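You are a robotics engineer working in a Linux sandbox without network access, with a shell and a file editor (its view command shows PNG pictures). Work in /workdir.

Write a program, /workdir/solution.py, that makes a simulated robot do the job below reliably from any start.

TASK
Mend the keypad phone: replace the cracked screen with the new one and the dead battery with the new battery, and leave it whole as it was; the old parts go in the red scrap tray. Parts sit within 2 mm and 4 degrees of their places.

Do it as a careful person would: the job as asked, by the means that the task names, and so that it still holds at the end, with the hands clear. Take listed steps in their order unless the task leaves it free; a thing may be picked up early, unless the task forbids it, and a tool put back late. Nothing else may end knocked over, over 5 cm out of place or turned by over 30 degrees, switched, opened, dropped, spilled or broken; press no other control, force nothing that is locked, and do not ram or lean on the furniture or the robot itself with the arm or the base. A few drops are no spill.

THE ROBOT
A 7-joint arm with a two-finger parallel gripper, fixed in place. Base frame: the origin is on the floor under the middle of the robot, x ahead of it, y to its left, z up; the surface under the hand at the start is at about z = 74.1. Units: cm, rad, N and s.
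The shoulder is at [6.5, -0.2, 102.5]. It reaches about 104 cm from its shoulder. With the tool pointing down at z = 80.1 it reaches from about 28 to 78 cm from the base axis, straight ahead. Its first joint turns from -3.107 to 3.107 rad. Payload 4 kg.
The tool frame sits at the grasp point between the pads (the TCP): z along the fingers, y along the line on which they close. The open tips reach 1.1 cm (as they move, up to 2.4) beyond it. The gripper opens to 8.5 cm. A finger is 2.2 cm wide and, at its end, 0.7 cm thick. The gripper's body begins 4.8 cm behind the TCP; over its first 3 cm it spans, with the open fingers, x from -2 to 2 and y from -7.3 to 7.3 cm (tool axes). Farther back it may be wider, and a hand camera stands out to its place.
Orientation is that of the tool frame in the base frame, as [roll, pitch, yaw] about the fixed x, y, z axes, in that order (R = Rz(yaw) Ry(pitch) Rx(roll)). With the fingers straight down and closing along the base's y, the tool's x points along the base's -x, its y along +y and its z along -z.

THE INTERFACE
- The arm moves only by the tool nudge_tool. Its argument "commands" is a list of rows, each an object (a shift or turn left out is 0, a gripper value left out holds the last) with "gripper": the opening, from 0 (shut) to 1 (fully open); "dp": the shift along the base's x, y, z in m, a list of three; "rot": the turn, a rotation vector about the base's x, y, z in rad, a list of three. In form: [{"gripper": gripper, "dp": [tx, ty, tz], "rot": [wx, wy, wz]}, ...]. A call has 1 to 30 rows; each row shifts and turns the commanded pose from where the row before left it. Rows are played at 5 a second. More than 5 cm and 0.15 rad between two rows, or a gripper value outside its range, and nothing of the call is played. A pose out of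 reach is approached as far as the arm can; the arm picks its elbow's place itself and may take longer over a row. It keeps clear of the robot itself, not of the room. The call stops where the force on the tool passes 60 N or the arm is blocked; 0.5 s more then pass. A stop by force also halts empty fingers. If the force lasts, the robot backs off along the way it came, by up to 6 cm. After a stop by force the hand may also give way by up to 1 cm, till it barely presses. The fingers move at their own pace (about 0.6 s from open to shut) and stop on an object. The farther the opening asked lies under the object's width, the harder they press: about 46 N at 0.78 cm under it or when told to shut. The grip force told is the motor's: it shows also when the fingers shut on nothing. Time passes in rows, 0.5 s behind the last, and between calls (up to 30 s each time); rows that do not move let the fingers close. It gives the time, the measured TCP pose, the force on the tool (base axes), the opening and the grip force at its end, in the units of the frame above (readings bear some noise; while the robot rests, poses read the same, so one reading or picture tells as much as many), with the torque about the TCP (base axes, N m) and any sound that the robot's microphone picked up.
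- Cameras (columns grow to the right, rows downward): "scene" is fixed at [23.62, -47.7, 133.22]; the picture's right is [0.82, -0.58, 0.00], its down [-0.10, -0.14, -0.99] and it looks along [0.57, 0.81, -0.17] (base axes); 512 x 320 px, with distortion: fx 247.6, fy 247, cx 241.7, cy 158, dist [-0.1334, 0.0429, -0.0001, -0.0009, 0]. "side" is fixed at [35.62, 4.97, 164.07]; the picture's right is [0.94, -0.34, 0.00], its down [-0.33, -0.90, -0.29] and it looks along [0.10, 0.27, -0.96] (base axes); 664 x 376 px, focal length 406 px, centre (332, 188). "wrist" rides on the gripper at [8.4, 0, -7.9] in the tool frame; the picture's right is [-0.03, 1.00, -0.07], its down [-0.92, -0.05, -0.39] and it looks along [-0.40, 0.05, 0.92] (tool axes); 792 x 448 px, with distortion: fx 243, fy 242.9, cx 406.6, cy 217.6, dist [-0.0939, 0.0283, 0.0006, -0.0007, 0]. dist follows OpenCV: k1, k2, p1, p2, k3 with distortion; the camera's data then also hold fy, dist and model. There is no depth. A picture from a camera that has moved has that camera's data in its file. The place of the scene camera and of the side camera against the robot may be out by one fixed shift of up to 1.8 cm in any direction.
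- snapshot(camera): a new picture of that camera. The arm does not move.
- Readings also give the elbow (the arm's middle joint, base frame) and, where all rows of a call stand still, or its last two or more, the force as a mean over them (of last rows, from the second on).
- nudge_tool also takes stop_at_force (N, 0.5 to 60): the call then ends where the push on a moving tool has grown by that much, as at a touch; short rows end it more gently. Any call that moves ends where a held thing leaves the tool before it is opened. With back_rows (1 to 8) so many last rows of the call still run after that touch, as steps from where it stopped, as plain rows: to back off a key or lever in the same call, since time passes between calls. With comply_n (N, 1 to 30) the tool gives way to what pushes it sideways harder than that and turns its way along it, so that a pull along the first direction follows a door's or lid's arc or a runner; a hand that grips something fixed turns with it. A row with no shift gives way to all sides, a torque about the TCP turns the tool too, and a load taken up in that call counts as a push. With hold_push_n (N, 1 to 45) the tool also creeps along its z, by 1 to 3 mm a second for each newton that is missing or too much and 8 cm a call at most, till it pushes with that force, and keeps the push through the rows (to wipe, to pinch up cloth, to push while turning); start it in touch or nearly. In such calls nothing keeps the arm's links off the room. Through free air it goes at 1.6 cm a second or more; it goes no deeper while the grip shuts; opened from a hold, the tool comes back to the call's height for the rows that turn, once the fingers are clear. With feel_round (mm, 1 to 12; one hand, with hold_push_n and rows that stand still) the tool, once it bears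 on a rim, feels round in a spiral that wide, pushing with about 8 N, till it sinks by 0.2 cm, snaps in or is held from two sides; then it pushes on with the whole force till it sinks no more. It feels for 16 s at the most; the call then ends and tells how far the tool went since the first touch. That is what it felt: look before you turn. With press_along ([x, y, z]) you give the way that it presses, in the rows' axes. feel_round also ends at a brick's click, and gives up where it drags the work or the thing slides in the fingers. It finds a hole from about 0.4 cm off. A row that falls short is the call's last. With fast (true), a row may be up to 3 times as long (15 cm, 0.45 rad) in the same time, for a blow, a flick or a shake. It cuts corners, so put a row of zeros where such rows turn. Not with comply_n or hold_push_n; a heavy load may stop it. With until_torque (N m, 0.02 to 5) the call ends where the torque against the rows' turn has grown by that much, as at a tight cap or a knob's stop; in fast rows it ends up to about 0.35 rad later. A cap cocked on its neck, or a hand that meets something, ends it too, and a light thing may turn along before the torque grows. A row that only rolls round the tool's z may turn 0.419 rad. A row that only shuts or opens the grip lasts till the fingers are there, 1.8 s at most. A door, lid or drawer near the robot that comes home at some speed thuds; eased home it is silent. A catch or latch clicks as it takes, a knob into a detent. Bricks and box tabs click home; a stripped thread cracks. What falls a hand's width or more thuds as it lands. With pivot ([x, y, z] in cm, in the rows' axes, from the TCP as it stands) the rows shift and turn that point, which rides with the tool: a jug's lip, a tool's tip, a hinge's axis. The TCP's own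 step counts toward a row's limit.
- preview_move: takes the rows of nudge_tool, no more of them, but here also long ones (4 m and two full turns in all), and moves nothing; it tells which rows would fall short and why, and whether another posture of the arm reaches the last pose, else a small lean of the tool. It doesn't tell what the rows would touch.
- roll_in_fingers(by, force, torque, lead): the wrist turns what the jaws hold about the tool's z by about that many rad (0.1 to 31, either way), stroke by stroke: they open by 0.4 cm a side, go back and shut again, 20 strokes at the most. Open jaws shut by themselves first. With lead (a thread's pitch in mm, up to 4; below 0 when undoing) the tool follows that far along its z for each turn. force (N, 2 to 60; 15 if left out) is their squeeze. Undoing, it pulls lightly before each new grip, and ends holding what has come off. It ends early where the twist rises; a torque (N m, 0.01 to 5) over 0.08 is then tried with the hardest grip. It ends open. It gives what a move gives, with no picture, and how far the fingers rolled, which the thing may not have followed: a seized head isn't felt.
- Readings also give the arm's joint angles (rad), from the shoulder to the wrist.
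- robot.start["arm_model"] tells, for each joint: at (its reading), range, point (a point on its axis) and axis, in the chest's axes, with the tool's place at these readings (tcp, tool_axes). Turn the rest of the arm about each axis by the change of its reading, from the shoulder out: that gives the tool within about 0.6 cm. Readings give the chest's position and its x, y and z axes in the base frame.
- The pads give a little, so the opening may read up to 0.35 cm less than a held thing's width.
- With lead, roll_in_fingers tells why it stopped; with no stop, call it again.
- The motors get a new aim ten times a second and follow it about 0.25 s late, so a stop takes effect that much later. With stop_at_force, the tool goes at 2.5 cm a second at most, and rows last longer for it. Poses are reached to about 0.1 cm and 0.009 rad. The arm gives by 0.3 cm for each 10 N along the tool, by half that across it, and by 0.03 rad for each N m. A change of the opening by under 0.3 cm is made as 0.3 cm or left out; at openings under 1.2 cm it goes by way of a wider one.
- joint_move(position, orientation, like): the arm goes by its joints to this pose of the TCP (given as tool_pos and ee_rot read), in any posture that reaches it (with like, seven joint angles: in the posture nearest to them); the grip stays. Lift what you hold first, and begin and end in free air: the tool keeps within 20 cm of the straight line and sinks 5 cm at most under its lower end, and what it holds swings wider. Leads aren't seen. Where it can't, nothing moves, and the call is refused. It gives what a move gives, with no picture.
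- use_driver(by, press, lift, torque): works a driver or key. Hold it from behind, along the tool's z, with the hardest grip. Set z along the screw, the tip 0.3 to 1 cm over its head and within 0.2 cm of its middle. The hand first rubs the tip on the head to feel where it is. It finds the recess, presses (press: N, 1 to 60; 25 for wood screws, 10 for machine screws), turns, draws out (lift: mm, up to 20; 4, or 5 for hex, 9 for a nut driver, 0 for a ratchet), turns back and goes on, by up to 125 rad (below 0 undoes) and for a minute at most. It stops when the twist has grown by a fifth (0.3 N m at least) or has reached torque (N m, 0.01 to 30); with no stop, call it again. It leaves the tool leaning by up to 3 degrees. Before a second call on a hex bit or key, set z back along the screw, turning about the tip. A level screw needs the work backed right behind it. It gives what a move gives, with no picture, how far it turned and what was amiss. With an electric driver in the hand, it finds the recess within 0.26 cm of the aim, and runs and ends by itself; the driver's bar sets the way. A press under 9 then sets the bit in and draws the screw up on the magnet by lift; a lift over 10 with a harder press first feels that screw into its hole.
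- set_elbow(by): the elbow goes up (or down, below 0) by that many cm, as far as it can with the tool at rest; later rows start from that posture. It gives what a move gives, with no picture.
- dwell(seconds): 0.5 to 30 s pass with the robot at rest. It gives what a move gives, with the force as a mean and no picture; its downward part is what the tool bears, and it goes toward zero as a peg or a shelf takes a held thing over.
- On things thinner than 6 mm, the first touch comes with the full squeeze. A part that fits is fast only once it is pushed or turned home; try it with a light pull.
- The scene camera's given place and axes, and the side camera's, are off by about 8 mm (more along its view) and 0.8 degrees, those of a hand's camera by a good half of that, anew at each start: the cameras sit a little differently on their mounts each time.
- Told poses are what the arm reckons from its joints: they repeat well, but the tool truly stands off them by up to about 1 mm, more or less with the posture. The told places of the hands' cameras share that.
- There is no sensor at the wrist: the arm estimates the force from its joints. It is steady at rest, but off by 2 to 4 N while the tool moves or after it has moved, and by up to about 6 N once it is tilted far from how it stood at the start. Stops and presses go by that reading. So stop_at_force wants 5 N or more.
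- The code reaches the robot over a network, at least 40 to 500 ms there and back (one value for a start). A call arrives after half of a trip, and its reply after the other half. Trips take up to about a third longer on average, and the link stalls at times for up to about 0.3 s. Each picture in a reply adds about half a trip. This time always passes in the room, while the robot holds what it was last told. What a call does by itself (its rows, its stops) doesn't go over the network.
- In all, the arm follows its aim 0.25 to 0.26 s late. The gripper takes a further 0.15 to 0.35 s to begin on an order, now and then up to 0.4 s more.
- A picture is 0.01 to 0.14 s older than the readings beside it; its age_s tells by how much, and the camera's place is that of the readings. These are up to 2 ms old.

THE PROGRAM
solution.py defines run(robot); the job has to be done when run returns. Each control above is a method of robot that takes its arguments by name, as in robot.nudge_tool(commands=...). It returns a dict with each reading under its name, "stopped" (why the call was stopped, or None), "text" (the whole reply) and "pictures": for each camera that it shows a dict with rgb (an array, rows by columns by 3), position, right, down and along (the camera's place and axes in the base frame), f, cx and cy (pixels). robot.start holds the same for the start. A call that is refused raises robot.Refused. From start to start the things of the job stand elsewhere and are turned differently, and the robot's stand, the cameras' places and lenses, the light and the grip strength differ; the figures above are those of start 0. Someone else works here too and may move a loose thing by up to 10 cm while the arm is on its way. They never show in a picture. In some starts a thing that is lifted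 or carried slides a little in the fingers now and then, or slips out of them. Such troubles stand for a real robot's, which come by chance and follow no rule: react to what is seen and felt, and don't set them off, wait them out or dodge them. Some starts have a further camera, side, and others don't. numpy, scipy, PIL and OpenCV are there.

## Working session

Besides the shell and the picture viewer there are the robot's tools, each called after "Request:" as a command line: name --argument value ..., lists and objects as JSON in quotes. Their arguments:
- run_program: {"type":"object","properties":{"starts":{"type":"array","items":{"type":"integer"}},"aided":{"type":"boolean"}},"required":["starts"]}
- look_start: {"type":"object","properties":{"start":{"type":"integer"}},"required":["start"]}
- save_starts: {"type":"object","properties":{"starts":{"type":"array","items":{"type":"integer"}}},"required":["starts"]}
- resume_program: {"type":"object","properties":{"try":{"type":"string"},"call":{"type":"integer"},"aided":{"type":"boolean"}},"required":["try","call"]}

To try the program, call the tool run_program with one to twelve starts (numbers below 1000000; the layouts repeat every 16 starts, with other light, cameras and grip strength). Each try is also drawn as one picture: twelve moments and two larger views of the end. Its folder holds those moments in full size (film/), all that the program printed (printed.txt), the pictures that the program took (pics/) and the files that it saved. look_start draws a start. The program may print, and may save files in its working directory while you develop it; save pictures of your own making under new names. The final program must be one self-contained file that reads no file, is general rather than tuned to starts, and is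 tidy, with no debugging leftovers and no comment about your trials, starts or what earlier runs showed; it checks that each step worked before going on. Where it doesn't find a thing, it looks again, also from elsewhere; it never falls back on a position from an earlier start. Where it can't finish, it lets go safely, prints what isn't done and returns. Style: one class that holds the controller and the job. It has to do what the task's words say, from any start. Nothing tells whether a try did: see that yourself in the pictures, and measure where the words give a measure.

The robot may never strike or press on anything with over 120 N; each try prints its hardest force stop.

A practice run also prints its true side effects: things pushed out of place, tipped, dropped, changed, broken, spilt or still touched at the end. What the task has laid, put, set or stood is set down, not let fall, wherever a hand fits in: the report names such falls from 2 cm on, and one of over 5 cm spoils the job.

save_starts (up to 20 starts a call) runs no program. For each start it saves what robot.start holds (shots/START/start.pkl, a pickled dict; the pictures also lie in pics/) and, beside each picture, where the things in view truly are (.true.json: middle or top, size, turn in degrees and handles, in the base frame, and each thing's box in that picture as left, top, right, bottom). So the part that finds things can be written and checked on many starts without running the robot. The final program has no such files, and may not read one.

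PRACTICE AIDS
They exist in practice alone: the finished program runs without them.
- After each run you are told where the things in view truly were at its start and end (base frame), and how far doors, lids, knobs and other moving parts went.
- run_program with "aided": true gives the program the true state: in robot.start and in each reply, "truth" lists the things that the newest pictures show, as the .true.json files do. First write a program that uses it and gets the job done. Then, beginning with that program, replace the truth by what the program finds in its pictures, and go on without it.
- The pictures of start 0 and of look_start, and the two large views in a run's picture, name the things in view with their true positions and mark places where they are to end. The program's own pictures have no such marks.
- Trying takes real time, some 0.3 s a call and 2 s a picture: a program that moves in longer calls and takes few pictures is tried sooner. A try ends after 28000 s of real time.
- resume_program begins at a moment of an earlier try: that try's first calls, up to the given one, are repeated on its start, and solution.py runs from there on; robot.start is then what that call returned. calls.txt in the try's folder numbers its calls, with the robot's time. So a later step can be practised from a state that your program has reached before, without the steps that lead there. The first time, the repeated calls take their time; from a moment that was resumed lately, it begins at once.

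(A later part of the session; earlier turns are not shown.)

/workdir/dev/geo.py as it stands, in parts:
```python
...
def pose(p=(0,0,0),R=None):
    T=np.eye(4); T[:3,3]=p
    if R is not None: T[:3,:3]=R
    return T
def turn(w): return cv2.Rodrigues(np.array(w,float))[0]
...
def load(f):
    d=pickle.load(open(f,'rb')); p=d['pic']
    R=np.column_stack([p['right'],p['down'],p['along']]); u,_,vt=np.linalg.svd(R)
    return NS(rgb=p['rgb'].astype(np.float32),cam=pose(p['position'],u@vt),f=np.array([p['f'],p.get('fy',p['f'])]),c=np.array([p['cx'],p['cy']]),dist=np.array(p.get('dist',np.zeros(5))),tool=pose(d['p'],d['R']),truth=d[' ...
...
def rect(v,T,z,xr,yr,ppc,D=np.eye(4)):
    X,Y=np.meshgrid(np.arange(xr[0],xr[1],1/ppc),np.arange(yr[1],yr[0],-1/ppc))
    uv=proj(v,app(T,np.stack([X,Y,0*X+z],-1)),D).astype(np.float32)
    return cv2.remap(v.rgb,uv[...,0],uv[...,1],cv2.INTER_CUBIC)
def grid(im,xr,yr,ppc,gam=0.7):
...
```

Request:
run_program --starts '[23]' --aided true

```text
start 23: the program ran to its end; ended at 165 s after 99 calls; force stops 1, the hardest at 60 N; side effects: none; picture: runs/009_start23/film.png
truly, at the start (base frame, cm): new battery middle [64.5, 14.7, 73.6], turned -60.0 degrees; new screen middle [60.7, 21.5, 73.4], turned -60.0 degrees; keypad middle [51.5, 39.4, 78.0], turned -48.0 degrees; front cover middle [53.4, 41.2, 77.5], turned -48.0 degrees; cracked screen middle [55.0, 42.7, 77.8], turned -48.0 degrees; scrap tray top [33.5, 60.7, 73.6], turned -47.0 degrees; spares rest middle [57.4, 15.0, 73.7], turned -46.0 degrees
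truly, at the end (base frame, cm): new battery middle [64.5, 14.7, 73.6], turned -60.0 degrees; new screen middle [60.7, 21.5, 73.4], turned -60.0 degrees; main board middle [58.3, 29.6, 73.4], turned -49.0 degrees; keypad middle [56.0, 28.2, 73.9], turned -48.0 degrees; earpiece middle [62.2, 33.0, 73.6], turned -49.0 degrees; front cover middle [42.5, 47.4, 74.1], turned -48.0 degrees; cracked screen middle [60.4, 30.8, 73.7], turned -50.0 degrees; dead battery middle [52.8, 40.7, 77.0], turned -48.0 degrees; scrap tray top [33.5, 60.7, 73.6], turned -47.0 degrees; spares rest middle [57.4, 15.0, 73.7], turned -46.0 degrees; red scrap tray middle [33.5, 60.7, 74.5], turned -47.0 degrees; parts rest middle [44.4, 66.2, 73.7], turned -55.0 degrees; leaflet middle [68.3, 63.8, 86.0], turned -45.0 degrees
1, 75.38] err [ 0.1  -0.04  0.05] rerr [-0. -0. -0.] F [0.5, -0.3, 1.8] T [0.25, 0.13, 0.07] gap 4.65 ff 46.3 stop None 
touch t 93.5 p [57.91, 30.32, 75.22] err [ 0.12 -0.03 -0.06] rerr [-0. -0. -0.] F [0.7, -0.4, -0.3] T [0.23, 0.17, 0.15] gap 5.52 ff 0.0 stop None 
pinch t 94.7 p [57.98, 30.35, 75.5] err [0.19 0.   0.22] rerr [ 0.002 -0.003 -0.   ] F [-0.5, -0.2, 2.6] T [0.12, -0.02, 0.07] gap 4.43 ff 0.6 stop None 
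lift t 96.2 p [57.91, 30.34, 75.91] err [ 0.12 -0.01 -0.07] rerr [-0. -0. -0.] F [1.1, -0.5, -0.4] T [0.28, 0.22, 0.04] gap 4.4 ff 0.0 stop None 
held t 110.5 p [57.85, 30.35, 75.92] err [ 0.06  0.   -0.06] rerr [-0. -0. -0.] F [-0.1, -0.6, -0.1] T [0.4, -0.08, -0.06] gap 4.4 ff 0.1 stop None 
{'name': 'main board', 'centre': [57.8, 30.2, 73.4], 'size': [4.6, 11.7, 0.3], 'yaw': -48.0, 'tilt': 0, 'foot_top_z': [73.2, 73.6]}
touch t 116.1 p [57.92, 30.38, 75.21] err [ 0.13  0.03 -0.07] rerr [-0. -0. -0.] F [0.4, -0.4, 0.2] T [0.2, 0.05, 0.1] gap 5.52 ff 0.0 stop None 
pinch t 117.4 p [58.06, 30.5, 75.75] err [0.27 0.15 0.47] rerr [-0.003 -0.005  0.002] F [-1.3, 0.1, 6.0] T [-0.03, -0.12, -0.03] gap 4.12 ff 7.3 stop None 
lift t 118.8 p [57.92, 30.4, 75.87] err [ 0.13  0.05 -0.11] rerr [-0.002  0.003 -0.   ] F [0.6, -0.7, -0.5] T [0.27, 0.17, 0.04] gap 4.09 ff 6.1 stop None 
held t 133.2 p [57.91, 30.34, 75.89] err [ 0.12 -0.01 -0.09] rerr [-0.002  0.002 -0.   ] F [0.6, 1.3, -1.6] T [0.1, 0.14, -0.03] gap 4.09 ff 4.9 stop None 
{'name': 'main board', 'centre': [57.8, 30.1, 73.6], 'size': [4.6, 11.7, 0.3], 'yaw': -48.0, 'tilt': 3, 'foot_top_z': [73.2, 73.9]}
touch t 139.2 p [57.91, 30.32, 75.23] err [ 0.12 -0.03 -0.05] rerr [-0.002  0.002 -0.002] F [-0.1, 0.6, 1.0] T [0.09, 0.16, -0.01] gap 5.52 ff 0.1 stop None 
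pinch t 140.5 p [58.08, 30.39, 75.85] err [0.29 0.04 0.57] rerr [-0.001 -0.004 -0.002] F [-1.7, 0.9, 0.8] T [-0.06, -0.19, -0.15] gap 3.84 ff 75.1 stop stopped in row 1: the force on the tool passed its limit at 60 N (the readings are from after the stop); the commanded pose is now the measured one 
lift t 141.9 p [58.03, 30.45, 76.48] err [0.24 0.1  0.5 ] rerr [-0.001 -0.004 -0.002] F [-1.0, -0.1, -2.2] T [0.18, -0.07, -0.13] gap 3.84 ff 75.6 stop None 
held t 156.0 p [58.02, 30.42, 76.51] err [0.23 0.07 0.53] rerr [-0.001 -0.004 -0.002] F [0.2, 1.0, -2.2] T [-0.07, 0.13, 0.02] gap 3.84 ff 74.2 stop None 
{'name': 'main board', 'centre': [57.9, 30.2, 73.4], 'size': [4.6, 11.7, 0.3], 'yaw': -48.0, 'tilt': 0, 'foot_top_z': [73.2, 73.6]}
```

```bash
cd /workdir; R=runs/009_start23; head -22 $R/printed.txt | cut -c1-220| sed 's/ T \[[^]]*\]//; s/ stop None//'; cat > dev/r1.py <<'EOF'
import sys; sys.path.insert(0,'dev')
from geo import *
xr=(-3.6,3.6);yr=(-2.6,2.6);ppc=80; ims=[]
for f,n in [('nb','new battery'),('ns','new screen'),('db','dead battery')]:
    v=load(f'runs/009_start23/{f}.pkl'); t=[t for t in v.truth if t['name']==n][0]; print(t)
    ims.append(grid(rect(v,pose(t['centre'],turn([0,0,np.radians(t['yaw']+90)])),t['size'][2]/2,xr,yr,ppc),xr,yr,ppc,1))
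a=np.hstack(ims); b=np.hstack([load(f'runs/009_start23/{f}.pkl').rgb[:,:,::-1].astype(np.uint8) for f in ['o0','bd']]); b=cv2.resize(b,(a.shape[1],b.shape[0]*a.shape[1]//b.shape[1]))
cv2.imwrite('tmp/a.png',np.vstack([a,b]))
EOF
python3 dev/r1.py
```

```text
 t 7.9 p [47.46, 35.87, 102.48] err [ 0.01  0.02 -0.02] rerr [0.001 0.004 0.004] F [1.0, -0.9, -0.6] gap 8.53 ff 0.0 
0 0 tip centre height -0.06 box 0.00 [-0.4, 0.2, 3.0]
-0.1 0 tip centre height 0.07 box 0.11 [-1.8, -0.6, 4.4]
-0.2 0 tip centre height 0.17 box 0.22 [-1.6, -0.3, 6.8]
-0.35 0 tip centre height 0.34 box 0.38 [-1.4, -1.9, 6.5]
-0.6 0 tip centre height 0.60 box 0.62 [-4.1, -2.3, 9.4]
-0.9 0 tip centre height 0.85 box 0.86 [-3.3, -1.7, 10.8]
0.15 0 tip centre height 0.13 box 0.16 [-0.6, -0.2, 4.2]
0 0.15 tip centre height 0.31 box 0.40 [-1.3, 0.6, 3.8]
0 0.3 tip centre height 0.59 box 0.80 [-0.8, -3.0, 5.8]
0 -0.3 tip centre height 0.60 box 0.80 [-4.5, 0.1, 6.4]
up t 70.7 p [53.43, 41.27, 82.2] err [ 0.03  0.07 -0.24] rerr [0.001 0.001 0.003] F [0.6, 0.7, -0.5] gap 5.39 ff 76.4 pop
set t 75.5 p [42.58, 47.48, 75.47] err [0.18 0.04 0.08] rerr [0.004 0.001 0.003] F [-0.2, -0.1, 4.1] gap 5.39 ff 76.1 
board t 83.4 p [53.47, 41.2, 79.42] err [ 0.07  0.   -0.05] rerr [0.004 0.001 0.005] F [-0.4, 1.8, -0.9] gap 4.65 ff 46.4 
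set t 90.0 p [57.89, 30.31, 75.38] err [ 0.1  -0.04  0.05] rerr [-0. -0. -0.] F [0.5, -0.3, 1.8] gap 4.65 ff 46.3 
touch t 93.5 p [57.91, 30.32, 75.22] err [ 0.12 -0.03 -0.06] rerr [-0. -0. -0.] F [0.7, -0.4, -0.3] gap 5.52 ff 0.0 
pinch t 94.7 p [57.98, 30.35, 75.5] err [0.19 0.   0.22] rerr [ 0.002 -0.003 -0.   ] F [-0.5, -0.2, 2.6] gap 4.43 ff 0.6 
lift t 96.2 p [57.91, 30.34, 75.91] err [ 0.12 -0.01 -0.07] rerr [-0. -0. -0.] F [1.1, -0.5, -0.4] gap 4.4 ff 0.0 
held t 110.5 p [57.85, 30.35, 75.92] err [ 0.06  0.   -0.06] rerr [-0. -0. -0.] F [-0.1, -0.6, -0.1] gap 4.4 ff 0.1 
{'name': 'main board', 'centre': [57.8, 30.2, 73.4], 'size': [4.6, 11.7, 0.3], 'yaw': -48.0, 'tilt': 0, 'foot_top_z': [73.2, 73.6]}
touch t 116.1 p [57.92, 30.38, 75.21] err [ 0.13  0.03 -0.07] rerr [-0. -0. -0.] F [0.4, -0.4, 0.2] gap 5.52 ff 0.0 
pinch t 117.4 p [58.06, 30.5, 75.75] err [0.27 0.15 0.47] rerr [-0.003 -0.005  0.002] F [-1.3, 0.1, 6.0] gap 4.12 ff 7.3 
{'name': 'new battery', 'centre': [64.5, 14.7, 73.6], 'size': [3.5, 5.2, 0.8], 'yaw': -60.0, 'tilt': 0, 'foot_top_z': [73.2, 74.0]}
{'name': 'new screen', 'centre': [60.7, 21.5, 73.4], 'size': [3.9, 4.4, 0.4], 'yaw': -60.0, 'tilt': 0, 'foot_top_z': [73.2, 73.7]}
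{'name': 'dead battery', 'centre': [52.8, 40.7, 77.0], 'size': [3.5, 5.2, 0.8], 'yaw': -48.0, 'tilt': 0, 'foot_top_z': [76.6, 77.4]}
```

View /workdir/tmp/a.png

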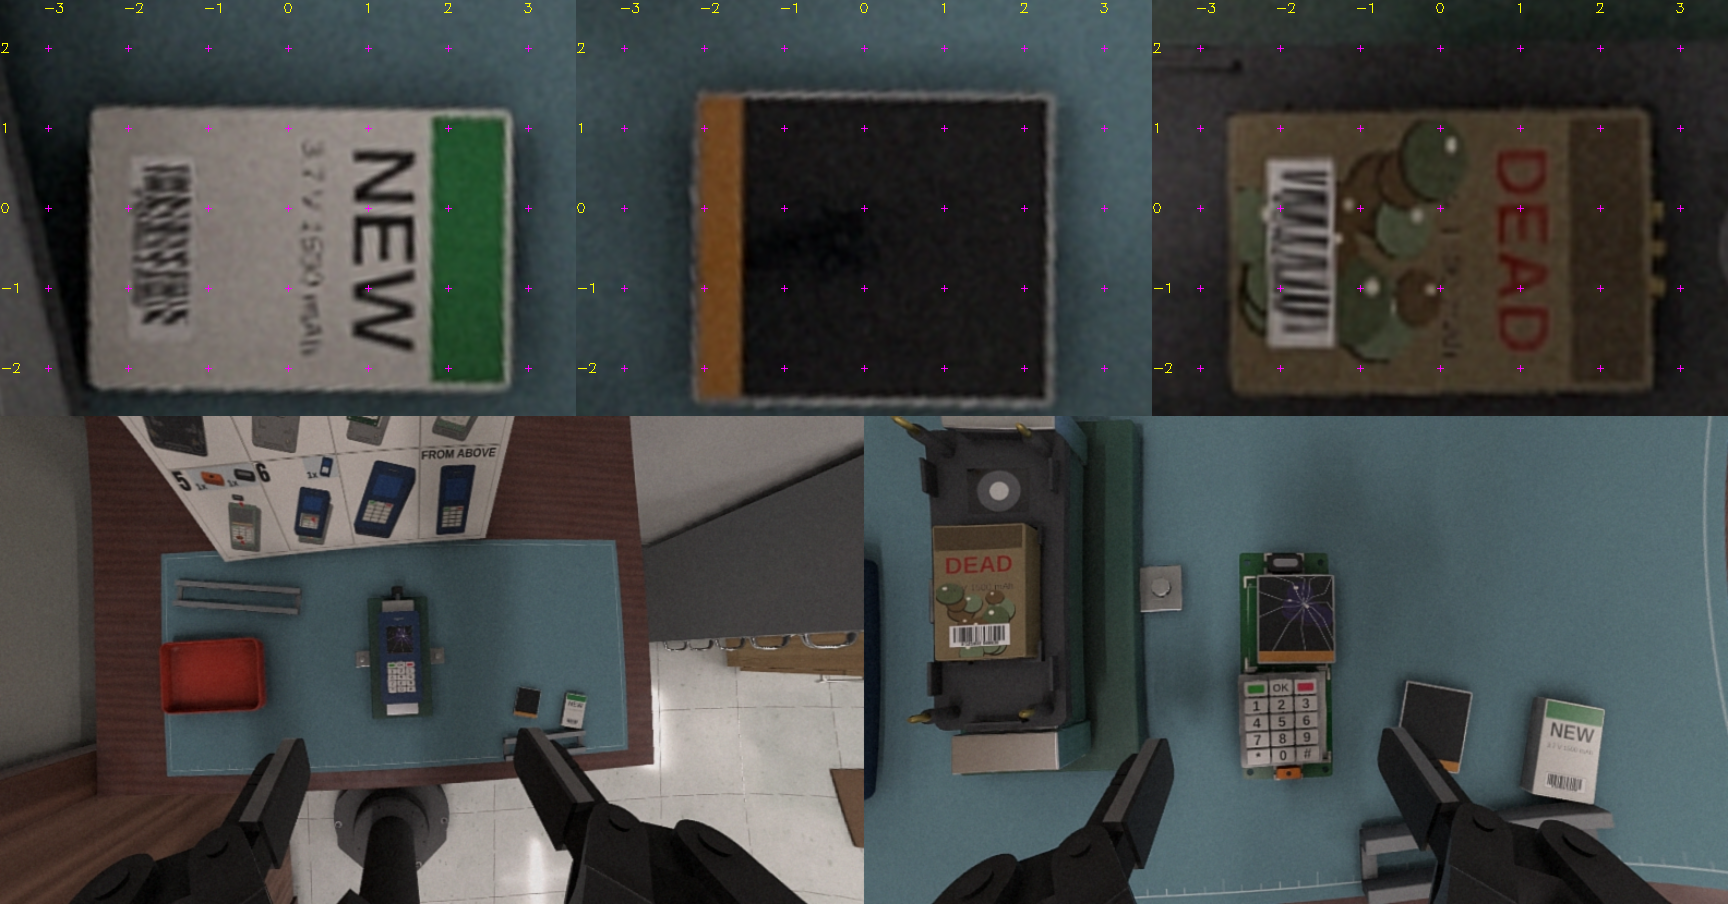

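```bash
cd /workdir && ls . dev runs tmp && cat dev/base.py && cat dev/geo.py && cat dev/mont.py
```

```text
.:
dev
pics
runs
shots
solution.py
start0
tmp

dev:
ba.py
base.py
geo.py
liststarts.py
mont.py
r1.py

runs:
002_start0
004_start0
005_start17
006_start17
007_start17
008_start21
009_start23

tmp:
D17.npy
a.png
b.png
m_scene.png
m_side.png
m_wrist.png
import numpy as np, cv2, pickle, json
from scipy.spatial.transform import Rotation as Rot
Z=np.array([0,0,1.])
def down(yaw, lean=0.0):
    """tool axes: fingers down, camera (tool +x) toward heading yaw; lean>0 swings the camera down/outwards"""
    h=np.array([np.cos(yaw),np.sin(yaw),0.]); y=np.array([np.sin(yaw),-np.cos(yaw),0.])
    R=np.column_stack([h,y,[0,0,-1.]])
    return Rot.from_rotvec(-y*lean).as_matrix()@R
def tip(g): return np.sqrt(5.71**2-(3.76-(8.5-g)/2)**2)-3.22

class B:
    def __init__(s,robot):
        s.r=robot; s.truth={}; s.take(robot.start); s.n=0
        s.cp=s.p.copy(); s.cR=s.R.copy()
    def take(s,o):
        if 'tool_pos' in o:
            s.o=o
            s.p=np.array(o['tool_pos'],float); s.R=Rot.from_euler('xyz',o['ee_rot']).as_matrix()
        for t in (o.get('truth') or []):
            if isinstance(t,dict) and 'name' in t: s.truth[t['name']]=t
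        return o
    def say(s,tag=''):
        o=s.o; print(tag,'t',o['time_s'],'p',o['tool_pos'],'err',np.round(s.p-s.cp,2),'rerr',np.round(Rot.from_matrix(s.R@s.cR.T).as_rotvec(),3),'F',o['force'],'T',o['wrist_torque'],'gap',o['finger_gap'],'ff',o['finger_force'],'stop',o['stopped'], o.get('heard',''))
    def jm(s,p,R,like=None):
        az=np.arctan2(p[1],p[0]-6)
        o=s.take(s.r.joint_move(position=[float(x) for x in p],orientation=list(Rot.from_matrix(R).as_euler('xyz')),like=like or [az,0.4,0,1.4,0,1.3,0]))
        s.cp=np.array(p,float); s.cR=R
        return o
    def go(s,p=None,R=None,g=None,step=4.0,rstep=0.13,still=0,**kw):
        p=s.cp if p is None else np.array(p,float); R=s.cR if R is None else R
        d=p-s.cp; w=Rot.from_matrix(R@s.cR.T).as_rotvec()
        n=max(1,int(np.ceil(max(np.linalg.norm(d)/step,np.linalg.norm(w)/rstep))))
        rows=[{'dp':list(d/n/100),'rot':list(w/n)} for _ in range(n)]+[{} for _ in range(still)]
        if g is not None: rows[0]['gripper']=float(g/8.5)
        for i in range(0,len(rows),30):
            o=s.take(s.r.nudge_tool(commands=rows[i:i+30],**kw))
            if o['stopped']:
                u=d/max(1e-9,np.linalg.norm(d)); s.cp=s.cp+u*((s.p-s.cp)@u); return o
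        s.cp=p.copy(); s.cR=R
        if 'short' in o['text'] or np.linalg.norm(Rot.from_matrix(R@s.R.T).as_rotvec())>0.03:
            print('SHORT',o['text'].split('\n')[9:], list(o)); s.cp=s.p.copy(); s.cR=s.R.copy()
        return o
    def grip(s,g):
        return s.take(s.r.nudge_tool(commands=[{'gripper':float(min(1,g/8.5))}]))
    def snap(s,name,cam='wrist'):
        o=s.take(s.r.snapshot(camera=cam))
        pic=o['pictures'][cam]
        pickle.dump(dict(pic=pic,truth=o.get('truth'),p=s.p,R=s.R,gap=s.o['finger_gap']),open(f'{name}.pkl','wb'))
        return o
    def orbit(s,C,yaw,tag,ex=()):
        """close views of the point C"""
        views=[(0,-0.41,12,0),(0,-0.41,12,3.5),(0,-0.41,12,-3.5),(0,0.1,12,2),(np.pi/2,0.35,12,0),(np.pi/2,0.8,14,0),(np.pi/2,-0.41,11,0),(2.6,0.3,13,-2),(1.0,-0.2,16,0),(-np.pi/2,0.35,12,0)]
        h=np.array([np.cos(yaw),np.sin(yaw),0])
        for i,(dy,lean,dist,off) in enumerate(views):
            R=down(yaw+dy,lean); a=R@np.array([-0.4,0,0.92])
            P=C+h*off-a*dist-R@np.array([8,0,-7.9])
            P[2]=max(P[2],C[2]+3.5)
            s.go(P,R,g=8.5,still=1); s.say(tag+str(i)); s.snap(tag+str(i))
        s.go(C+Z*8,down(yaw))
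    def exact(s,p,R,tol=0.025):
        for i in range(8):
            s.go(p,R)
            e=s.p-p; w=Rot.from_matrix(s.R@R.T).as_rotvec()
            if np.linalg.norm(e[:2])<tol and np.linalg.norm(w)<0.005: break
            s.cp=s.cp+0.6*e; s.cR=Rot.from_rotvec(0.5*w).as_matrix()@s.cR
        return i
    def capture(s,tag,h,l,ds,up=0.5):
        P0=s.p.copy(); R0=s.R.copy()
        for a,c in ds:
            s.go(s.cp+Z*up,step=0.3)
            n=s.exact(P0+h*a+l*c+Z*up,R0); e0=s.p-P0; F0=np.array(s.o['force'])
            s.go(s.cp-Z*(up+0.12),step=0.1); e=s.p-P0; F=np.array(s.o['force'])-F0
            print(tag,(a,c),n,'before %.2f %.2f after %.2f %.2f z %.2f'%(e0@h,e0@l,e@h,e@l,e[2]),'F %.1f %.1f %.1f'%(F@h,F@l,F[2]),np.round(Rot.from_matrix(s.R@R0.T).as_rotvec(),3),s.o['finger_gap'],s.o.get('heard',''))
        s.go(s.cp+Z*up,step=0.3); s.exact(P0+Z*up,R0); s.snap(tag+'_end'); s.go(s.cp-Z*(up+0.1),step=0.1); print('final',s.p-P0)
import numpy as np, cv2, pickle
from scipy.spatial.transform import Rotation as Rot
from types import SimpleNamespace as NS
def pose(p=(0,0,0),R=None):
    T=np.eye(4); T[:3,3]=p
    if R is not None: T[:3,:3]=R
    return T
def turn(w): return cv2.Rodrigues(np.array(w,float))[0]
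def step(v): return pose(v[:3],turn(v[3:6]))
def app(T,P): return np.asarray(P)@T[:3,:3].T+T[:3,3]
inv=np.linalg.inv
def load(f):
    d=pickle.load(open(f,'rb')); p=d['pic']
    R=np.column_stack([p['right'],p['down'],p['along']]); u,_,vt=np.linalg.svd(R)
    return NS(rgb=p['rgb'].astype(np.float32),cam=pose(p['position'],u@vt),f=np.array([p['f'],p.get('fy',p['f'])]),c=np.array([p['cx'],p['cy']]),dist=np.array(p.get('dist',np.zeros(5))),tool=pose(d['p'],d['R']),truth=d['truth'])
def proj(v,P,D=np.eye(4)):
    Q=app(inv(v.cam@D),P); z=np.maximum(Q[...,2],1e-3); x=Q[...,0]/z; y=Q[...,1]/z
    k1,k2,p1,p2,k3=v.dist; r=x*x+y*y; g=1+r*(k1+r*(k2+r*k3))
    return np.stack([x*g+2*p1*x*y+p2*(r+2*x*x),y*g+p1*(r+2*y*y)+2*p2*x*y],-1)*v.f+v.c
def rect(v,T,z,xr,yr,ppc,D=np.eye(4)):
    X,Y=np.meshgrid(np.arange(xr[0],xr[1],1/ppc),np.arange(yr[1],yr[0],-1/ppc))
    uv=proj(v,app(T,np.stack([X,Y,0*X+z],-1)),D).astype(np.float32)
    return cv2.remap(v.rgb,uv[...,0],uv[...,1],cv2.INTER_CUBIC)
def grid(im,xr,yr,ppc,gam=0.7):
    im=np.ascontiguousarray((255*(np.clip(im,0,255)/255)**gam).astype(np.uint8)[:,:,::-1])
    for x in range(int(np.ceil(xr[0])),int(xr[1])+1):
        u=int(round((x-xr[0])*ppc)); cv2.putText(im,str(x),(u-5,12),0,0.45,(0,255,255))
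        for y in range(int(np.ceil(yr[0])),int(yr[1])+1):
            w=int(round((yr[1]-y)*ppc)); cv2.drawMarker(im,(u,w),(255,0,255),0,7)
    for y in range(int(np.ceil(yr[0])),int(yr[1])+1): cv2.putText(im,str(y),(0,int(round((yr[1]-y)*ppc))+4),0,0.45,(0,255,255))
    return im
import sys,cv2,numpy as np,pickle,os
out=sys.argv[1]; cols=int(sys.argv[2]); sc=float(sys.argv[3]); fs=sys.argv[4:]
crop=os.environ.get('CROP')
ims=[]
for f in fs:
    im=pickle.load(open(f,'rb'))['pic']['rgb'][:,:,::-1] if f.endswith('pkl') else cv2.imread(f)
    if crop:
        x0,y0,x1,y1=map(int,crop.split(',')); im=im[y0:y1,x0:x1]
    if os.environ.get('FLIP'): im=im[::-1,::-1]
    im=cv2.resize(im,None,fx=sc,fy=sc,interpolation=cv2.INTER_CUBIC if sc>=1 else cv2.INTER_AREA).copy()
    if os.environ.get('GAM'): im=(255*(im/255.)**float(os.environ['GAM'])).astype(np.uint8)
    cv2.putText(im,'/'.join(f.replace('pics/','').split('/')[-2:])[:-4],(5,15),0,0.5,(0,255,255),1)
    ims.append(im)
H=max(i.shape[0] for i in ims);W=max(i.shape[1] for i in ims)
ims=[np.pad(i,((0,H-i.shape[0]),(0,W-i.shape[1]),(0,0))) for i in ims]
while len(ims)%cols: ims.append(np.zeros_like(ims[0]))
cv2.imwrite(out,np.vstack([np.hstack(ims[i:i+cols]) for i in range(0,len(ims),cols)]))
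```

```bash
cd /workdir && cat solution.py && cat dev/ba.py && cat dev/liststarts.py && ls runs/005_start17 runs/006_start17 runs/009_start23 && cat shots/1/pics/*wrist*.true.json
```

```text
import numpy as np, cv2, pickle, json
from scipy.spatial.transform import Rotation as Rot
Z=np.array([0,0,1.])
def down(yaw, lean=0.0):
    """tool axes: fingers down, camera (tool +x) toward heading yaw; lean>0 swings the camera down/outwards"""
    h=np.array([np.cos(yaw),np.sin(yaw),0.]); y=np.array([np.sin(yaw),-np.cos(yaw),0.])
    R=np.column_stack([h,y,[0,0,-1.]])
    return Rot.from_rotvec(-y*lean).as_matrix()@R
def tip(g): return np.sqrt(5.71**2-(3.76-(8.5-g)/2)**2)-3.22

class B:
    def __init__(s,robot):
        s.r=robot; s.truth={}; s.take(robot.start); s.n=0
        s.cp=s.p.copy(); s.cR=s.R.copy()
    def take(s,o):
        if 'tool_pos' in o:
            s.o=o
            s.p=np.array(o['tool_pos'],float); s.R=Rot.from_euler('xyz',o['ee_rot']).as_matrix()
        for t in (o.get('truth') or []):
            if isinstance(t,dict) and 'name' in t: s.truth[t['name']]=t
        return o
    def say(s,tag=''):
        o=s.o; print(tag,'t',o['time_s'],'p',o['tool_pos'],'err',np.round(s.p-s.cp,2),'rerr',np.round(Rot.from_matrix(s.R@s.cR.T).as_rotvec(),3),'F',o['force'],'T',o['wrist_torque'],'gap',o['finger_gap'],'ff',o['finger_force'],'stop',o['stopped'], o.get('heard',''))
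    def jm(s,p,R,like=None):
        az=np.arctan2(p[1],p[0]-6)
        o=s.take(s.r.joint_move(position=[float(x) for x in p],orientation=list(Rot.from_matrix(R).as_euler('xyz')),like=like or [az,0.4,0,1.4,0,1.3,0]))
        s.cp=np.array(p,float); s.cR=R
        return o
    def go(s,p=None,R=None,g=None,step=4.0,rstep=0.13,still=0,**kw):
        p=s.cp if p is None else np.array(p,float); R=s.cR if R is None else R
        d=p-s.cp; w=Rot.from_matrix(R@s.cR.T).as_rotvec()
        n=max(1,int(np.ceil(max(np.linalg.norm(d)/step,np.linalg.norm(w)/rstep))))
        rows=[{'dp':list(d/n/100),'rot':list(w/n)} for _ in range(n)]+[{} for _ in range(still)]
        if g is not None: rows[0]['gripper']=float(g/8.5)
        for i in range(0,len(rows),30):
            o=s.take(s.r.nudge_tool(commands=rows[i:i+30],**kw))
            if o['stopped']:
                u=d/max(1e-9,np.linalg.norm(d)); s.cp=s.cp+u*((s.p-s.cp)@u); return o
        s.cp=p.copy(); s.cR=R
        if 'short' in o['text'] or np.linalg.norm(Rot.from_matrix(R@s.R.T).as_rotvec())>0.03:
            print('SHORT',o['text'].split('\n')[9:], list(o)); s.cp=s.p.copy(); s.cR=s.R.copy()
        return o
    def grip(s,g):
        return s.take(s.r.nudge_tool(commands=[{'gripper':float(min(1,g/8.5))}]))
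    def snap(s,name,cam='wrist'):
        o=s.take(s.r.snapshot(camera=cam))
        pic=o['pictures'][cam]
        pickle.dump(dict(pic=pic,truth=o.get('truth'),p=s.p,R=s.R,gap=s.o['finger_gap']),open(f'{name}.pkl','wb'))
        return o
    def orbit(s,C,yaw,tag,ex=()):
        """close views of the point C"""
        views=[(0,-0.41,12,0),(0,-0.41,12,3.5),(0,-0.41,12,-3.5),(0,0.1,12,2),(np.pi/2,0.35,12,0),(np.pi/2,0.8,14,0),(np.pi/2,-0.41,11,0),(2.6,0.3,13,-2),(1.0,-0.2,16,0),(-np.pi/2,0.35,12,0)]
        h=np.array([np.cos(yaw),np.sin(yaw),0])
        for i,(dy,lean,dist,off) in enumerate(views):
            R=down(yaw+dy,lean); a=R@np.array([-0.4,0,0.92])
            P=C+h*off-a*dist-R@np.array([8,0,-7.9])
            P[2]=max(P[2],C[2]+3.5)
            s.go(P,R,g=8.5,still=1); s.say(tag+str(i)); s.snap(tag+str(i))
        s.go(C+Z*8,down(yaw))
    def exact(s,p,R,tol=0.025):
        for i in range(8):
            s.go(p,R)
            e=s.p-p; w=Rot.from_matrix(s.R@R.T).as_rotvec()
            if np.linalg.norm(e[:2])<tol and np.linalg.norm(w)<0.005: break
            s.cp=s.cp+0.6*e; s.cR=Rot.from_rotvec(0.5*w).as_matrix()@s.cR
        return i
    def capture(s,tag,h,l,ds,up=0.5):
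        P0=s.p.copy(); R0=s.R.copy()
        for a,c in ds:
            s.go(s.cp+Z*up,step=0.3)
            n=s.exact(P0+h*a+l*c+Z*up,R0); e0=s.p-P0; F0=np.array(s.o['force'])
            s.go(s.cp-Z*(up+0.12),step=0.1); e=s.p-P0; F=np.array(s.o['force'])-F0
            print(tag,(a,c),n,'before %.2f %.2f after %.2f %.2f z %.2f'%(e0@h,e0@l,e@h,e@l,e[2]),'F %.1f %.1f %.1f'%(F@h,F@l,F[2]),np.round(Rot.from_matrix(s.R@R0.T).as_rotvec(),3),s.o['finger_gap'],s.o.get('heard',''))
        s.go(s.cp+Z*up,step=0.3); s.exact(P0+Z*up,R0); s.snap(tag+'_end'); s.go(s.cp-Z*(up+0.1),step=0.1); print('final',s.p-P0)
def run(robot):
    b=B(robot)
    c=b.truth['front cover']; C=np.array(c['centre']); yaw=np.radians(c['yaw']+90)
    h=np.array([np.cos(yaw),np.sin(yaw),0]); l=np.array([-h[1],h[0],0])
    R=down(yaw); W=c['size'][0]; zf=c['foot_top_z'][0]; z0=zf-3.4; s=c['size'][1]/12.7
    b.jm(C+Z*25-h*8,R); b.say()
    def look(P,name,dy=0,lean=-0.41,dist=12):
        Rv=down(yaw+dy,lean); a=Rv@np.array([-0.4,0,0.92]); Q=P-a*dist-Rv@np.array([8,0,-7.9]); Q[2]=max(Q[2],P[2]+3); b.go(Q,Rv,g=8.5,still=1); b.snap(name)
    look(C,'o0',dist=38)
    look(np.array(b.truth['new battery']['centre']),'nb'); look(np.array(b.truth['new screen']['centre']),'ns')
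    Q=C-l*11-h*4; Q[2]=z0
    b.go(Q+Z*8,R,g=4)
    for lean,roll in [(0,0),(-.1,0),(-.2,0),(-.35,0),(-.6,0),(-.9,0),(.15,0),(0,.15),(0,.3),(0,-.3)]:
        Rl=down(yaw,lean)@Rot.from_rotvec([roll,0,0]).as_matrix()
        P=Q-Rl[:,2]*tip(4); ex=1.1*abs(np.sin(lean))+2.7*abs(np.sin(roll))
        b.go(P+Z*(ex+0.6),Rl); b.go(P+Z*(ex*0.6-0.25),step=0.15); print(lean,roll,'tip centre height %.2f box %.2f'%((b.p+b.R[:,2]*tip(4))[2]-z0,ex),b.o['force'])
        b.go(b.cp+Z*1.5)
    b.go(Q+Z*12,R)
    b.go(C+Z*8,R,g=W+1.2); 
    b.go(np.array([C[0],C[1],zf+0.3+tip(W)]),step=1); b.grip(W-0.8); b.go(b.cp+Z*1.5,step=0.3); b.go(b.cp+Z*2); b.say('up')
    K=C+l*12-h*4; b.go([K[0],K[1],b.cp[2]]); b.go([K[0],K[1],z0+0.8+tip(W)]); b.go(b.cp-Z*0.65,step=0.2); b.say('set'); b.grip(W+1); b.go(b.cp+Z*8)
    W=4.78*s
    b.go(C+Z*8,R,g=W+1); b.go([C[0],C[1],zf+0.8*s-0.1+tip(W)],step=1); b.grip(W-0.6); b.say('board'); b.go(b.cp+Z*1.5,step=0.3)
    b.go([Q[0],Q[1],b.cp[2]],step=2); b.go(Q+Z*(0.6+tip(W)),step=1); b.go(b.cp-Z*0.65,step=0.2); b.say('set')
    for sq in [0.3,0.6,2]:
        b.grip(W+0.8); b.go(Q+Z*(0.6+tip(W))); b.go(Q+Z*(tip(W)-0.1),step=0.2); b.say('touch'); b.grip(W-sq); b.say('pinch'); b.go(b.cp+Z*0.7,step=0.2); b.say('lift')
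        for k in [1,-1,1,-1]: b.go(b.cp+h*3*k)
        b.take(robot.dwell(seconds=10)); b.say('held'); b.snap('p%d'%(sq*10)); print(b.truth['main board'])
        b.go(Q+Z*(tip(W)-0.1),step=0.2)
    b.grip(W+0.8); b.go(b.cp+Z*9); look(Q,'bd',dist=14); b.go(b.cp+Z*6); look(C,'db')
# feature based hand-eye for the study pictures
import sys; sys.path.insert(0,'dev')
from geo import *
from scipy.optimize import least_squares
T=pose([53.6,49.2,77.55],turn([0,0,np.radians(41)]))
sets=[('005','c',1.8,(-5.2,0)),('005','d',1.85,(-5,-0.3)),('005','d',1.45,(0,4.6)),('006','f',0.8,(-3.4,2))]
D=np.eye(4); ppc=40
for it in range(3):
  obs=[];pts=[]
  for run,tag,z,xr in sets:
    vs=[load(f'runs/{run}_start17/{tag}{i}.pkl') for i in [0,1,2,3,4,6,7,8,9]]
    XR=(xr[0]-1.6,xr[1]+1.6);YR=(-3.6,3.6)
    ims=[rect(v,T,z,XR,YR,ppc,D).mean(2) for v in vs]
    ims=[i-cv2.GaussianBlur(i,(0,0),8) for i in ims]
    ref=ims[5]; m=64
    sh=[np.array(cv2.minMaxLoc(cv2.matchTemplate(i,ref[m:-m,m:-m],cv2.TM_CCOEFF_NORMED))[3])-m for i in ims]
    cs=cv2.goodFeaturesToTrack(ref[m+22:-m-22,m+22:-m-22],14,0.1,20,blockSize=9)[:,0].astype(int)+m+22
    for u,w in cs:
        k=len(pts); pts.append(app(T,[XR[0]+u/ppc,YR[1]-w/ppc,z]))
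        for v,i,s in zip(vs,ims,sh):
            a,b=u+s[0],w+s[1]
            r=cv2.matchTemplate(i[b-20:b+21,a-20:a+21],ref[w-14:w+15,u-14:u+15],cv2.TM_CCOEFF_NORMED)
            _,mx,_,(x,y)=cv2.minMaxLoc(r)
            if mx<0.8 or min(x,y)<1 or max(x,y)>11: continue
            dx=(r[y,x-1]-r[y,x+1])/2/(r[y,x-1]-2*mx+r[y,x+1]); dy=(r[y-1,x]-r[y+1,x])/2/(r[y-1,x]-2*mx+r[y+1,x])
            obs.append((k,v,proj(v,app(T,[XR[0]+(a+x-6+dx)/ppc,YR[1]-(b+y-6+dy)/ppc,z]),D)))
  pts=np.array(pts); vs=list({id(o[1]):o[1] for o in obs}.values())
  G=[(v,[o[0] for o in obs if o[1] is v],np.array([o[2] for o in obs if o[1] is v])) for v in vs]
  def res(x):
    P=pts+x[6:].reshape(-1,3); return np.concatenate([(proj(v,P[k],step(x[:6]))-uv).ravel() for v,k,uv in G]+[x[6:]*0.01])
  r=least_squares(res,np.zeros(6+pts.size),loss='soft_l1'); D=step(r.x[:6]); print(np.round(r.x[:6],4),len(obs),np.std(r.fun[:2*len(obs)]))
  P=pts+r.x[6:].reshape(-1,3)
for v,k,uv in G: e=proj(v,P[k],D)-uv; print(len(k),np.round(e.mean(0),2),np.round(e.std(0),2),end=' | ')
print(np.round(app(inv(T),P)[:,2],2)); np.save('tmp/D17.npy',D)
import pickle,json,glob,os
import numpy as np
ids=sorted([int(x) for x in os.listdir('shots')],key=lambda i:(i%16,i))
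for i in ids:
    s=pickle.load(open(f'shots/{i}/start.pkl','rb'))
    seen={}
    for f in glob.glob(f'shots/{i}/pics/*.true.json'):
        for t in json.load(open(f))['things']:
            seen[t['name']]=t
    w=s['pictures']['wrist']
    print(i,s['tool_pos'],len(s['pictures']),w['f'],np.round(w['position']-s['tool_pos'],1),np.round(w['along'],2),' | '.join(f"{n[:9]} {seen[n]['centre']} {seen[n]['yaw']:.0f} {seen[n]['tilt']} L{seen[n]['size'][1]}" for n in ['front cover','new battery','new screen','parts rest'] if n in seen), seen['scrap tray']['top'])
runs/005_start17:
a0.pkl
a1.pkl
a2.pkl
a3.pkl
c0.pkl
c1.pkl
c2.pkl
c3.pkl
c4.pkl
c5.pkl
c6.pkl
c7.pkl
c8.pkl
c9.pkl
calls.txt
d0.pkl
d1.pkl
d2.pkl
d3.pkl
d4.pkl
d5.pkl
d6.pkl
d7.pkl
d8.pkl
d9.pkl
film
film.png
pics
printed.txt
solution.py

runs/006_start17:
b0.pkl
b1.pkl
b2.pkl
b3.pkl
b4.pkl
b5.pkl
b6.pkl
calls.txt
e0.pkl
e1.pkl
e2.pkl
e3.pkl
e4.pkl
e5.pkl
e6.pkl
e7.pkl
e8.pkl
e9.pkl
f0.pkl
f1.pkl
f2.pkl
f3.pkl
f4.pkl
f5.pkl
f6.pkl
f7.pkl
f8.pkl
f9.pkl
film
film.png
g0.pkl
g1.pkl
g2.pkl
g3.pkl
g4.pkl
g5.pkl
g6.pkl
g7.pkl
g8.pkl
g9.pkl
pics
printed.txt
s0.pkl
s1.pkl
s2.pkl
s3.pkl
solution.py
t0.pkl
t1.pkl
t2.pkl
t3.pkl

runs/009_start23:
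bd.pkl
calls.txt
db.pkl
film
film.png
nb.pkl
ns.pkl
o0.pkl
p20.pkl
p3.pkl
p6.pkl
pics
printed.txt
solution.py
{"time_s": 0.0, "things": [{"name": "new battery", "centre": [61.7, 34.1, 75.1], "size": [3.6, 5.4, 0.8], "yaw": -26.0, "tilt": 11, "foot_top_z": [74.1, 76.1], "box": [417, 272, 449, 293]}, {"name": "new screen", "centre": [55.0, 37.4, 75.0], "size": [4.0, 4.6, 0.5], "yaw": -25.0, "tilt": 19, "foot_top_z": [74.1, 75.8], "box": [436, 238, 465, 266]}, {"name": "keypad", "centre": [51.6, 47.4, 79.0], "size": [4.2, 4.7, 0.9], "yaw": -49.0, "tilt": 0, "foot_top_z": [78.5, 79.4], "box": [501, 225, 533, 257]}, {"name": "front cover", "centre": [53.6, 49.2, 78.4], "size": [5.6, 12.7, 1.7], "yaw": -49.0, "tilt": 0, "foot_top_z": [77.6, 79.3], "box": [488, 213, 556, 285]}, {"name": "cracked screen", "centre": [55.3, 50.6, 78.8], "size": [4.0, 4.6, 0.5], "yaw": -49.0, "tilt": 0, "foot_top_z": [78.5, 79.0], "box": [519, 248, 546, 274]}, {"name": "scrap tray", "top": [38.7, 58.0, 74.5], "size": [14.3, 10.4], "yaw": -78.0}, {"name": "spares rest", "centre": [59.1, 30.5, 74.7], "size": [12.6, 3.3, 1.1], "yaw": -52.0, "tilt": 0, "foot_top_z": [74.1, 75.2], "box": [386, 246, 444, 295]}, {"name": "red scrap tray", "centre": [38.7, 58.0, 75.4], "size": [14.9, 11.0, 2.5], "yaw": -78.0, "tilt": 0, "foot_top_z": [74.1, 76.6], "box": [527, 104, 630, 202]}]}
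```

```bash
cd /workdir && GAM=.8 python3 dev/mont.py tmp/a.png 3 0.8 runs/005_start17/c0.pkl runs/005_start17/d0.pkl runs/006_start17/e0.pkl runs/006_start17/f0.pkl runs/006_start17/g0.pkl runs/006_start17/s0.pkl runs/006_start17/b1.pkl runs/006_start17/t0.pkl runs/005_start17/a1.pkl && GAM=.8 python3 dev/mont.py tmp/b.png 2 1 runs/009_start23/o0.pkl runs/009_start23/nb.pkl runs/009_start23/ns.pkl runs/008_start21/a1.pkl
```

```text
(no output)
```

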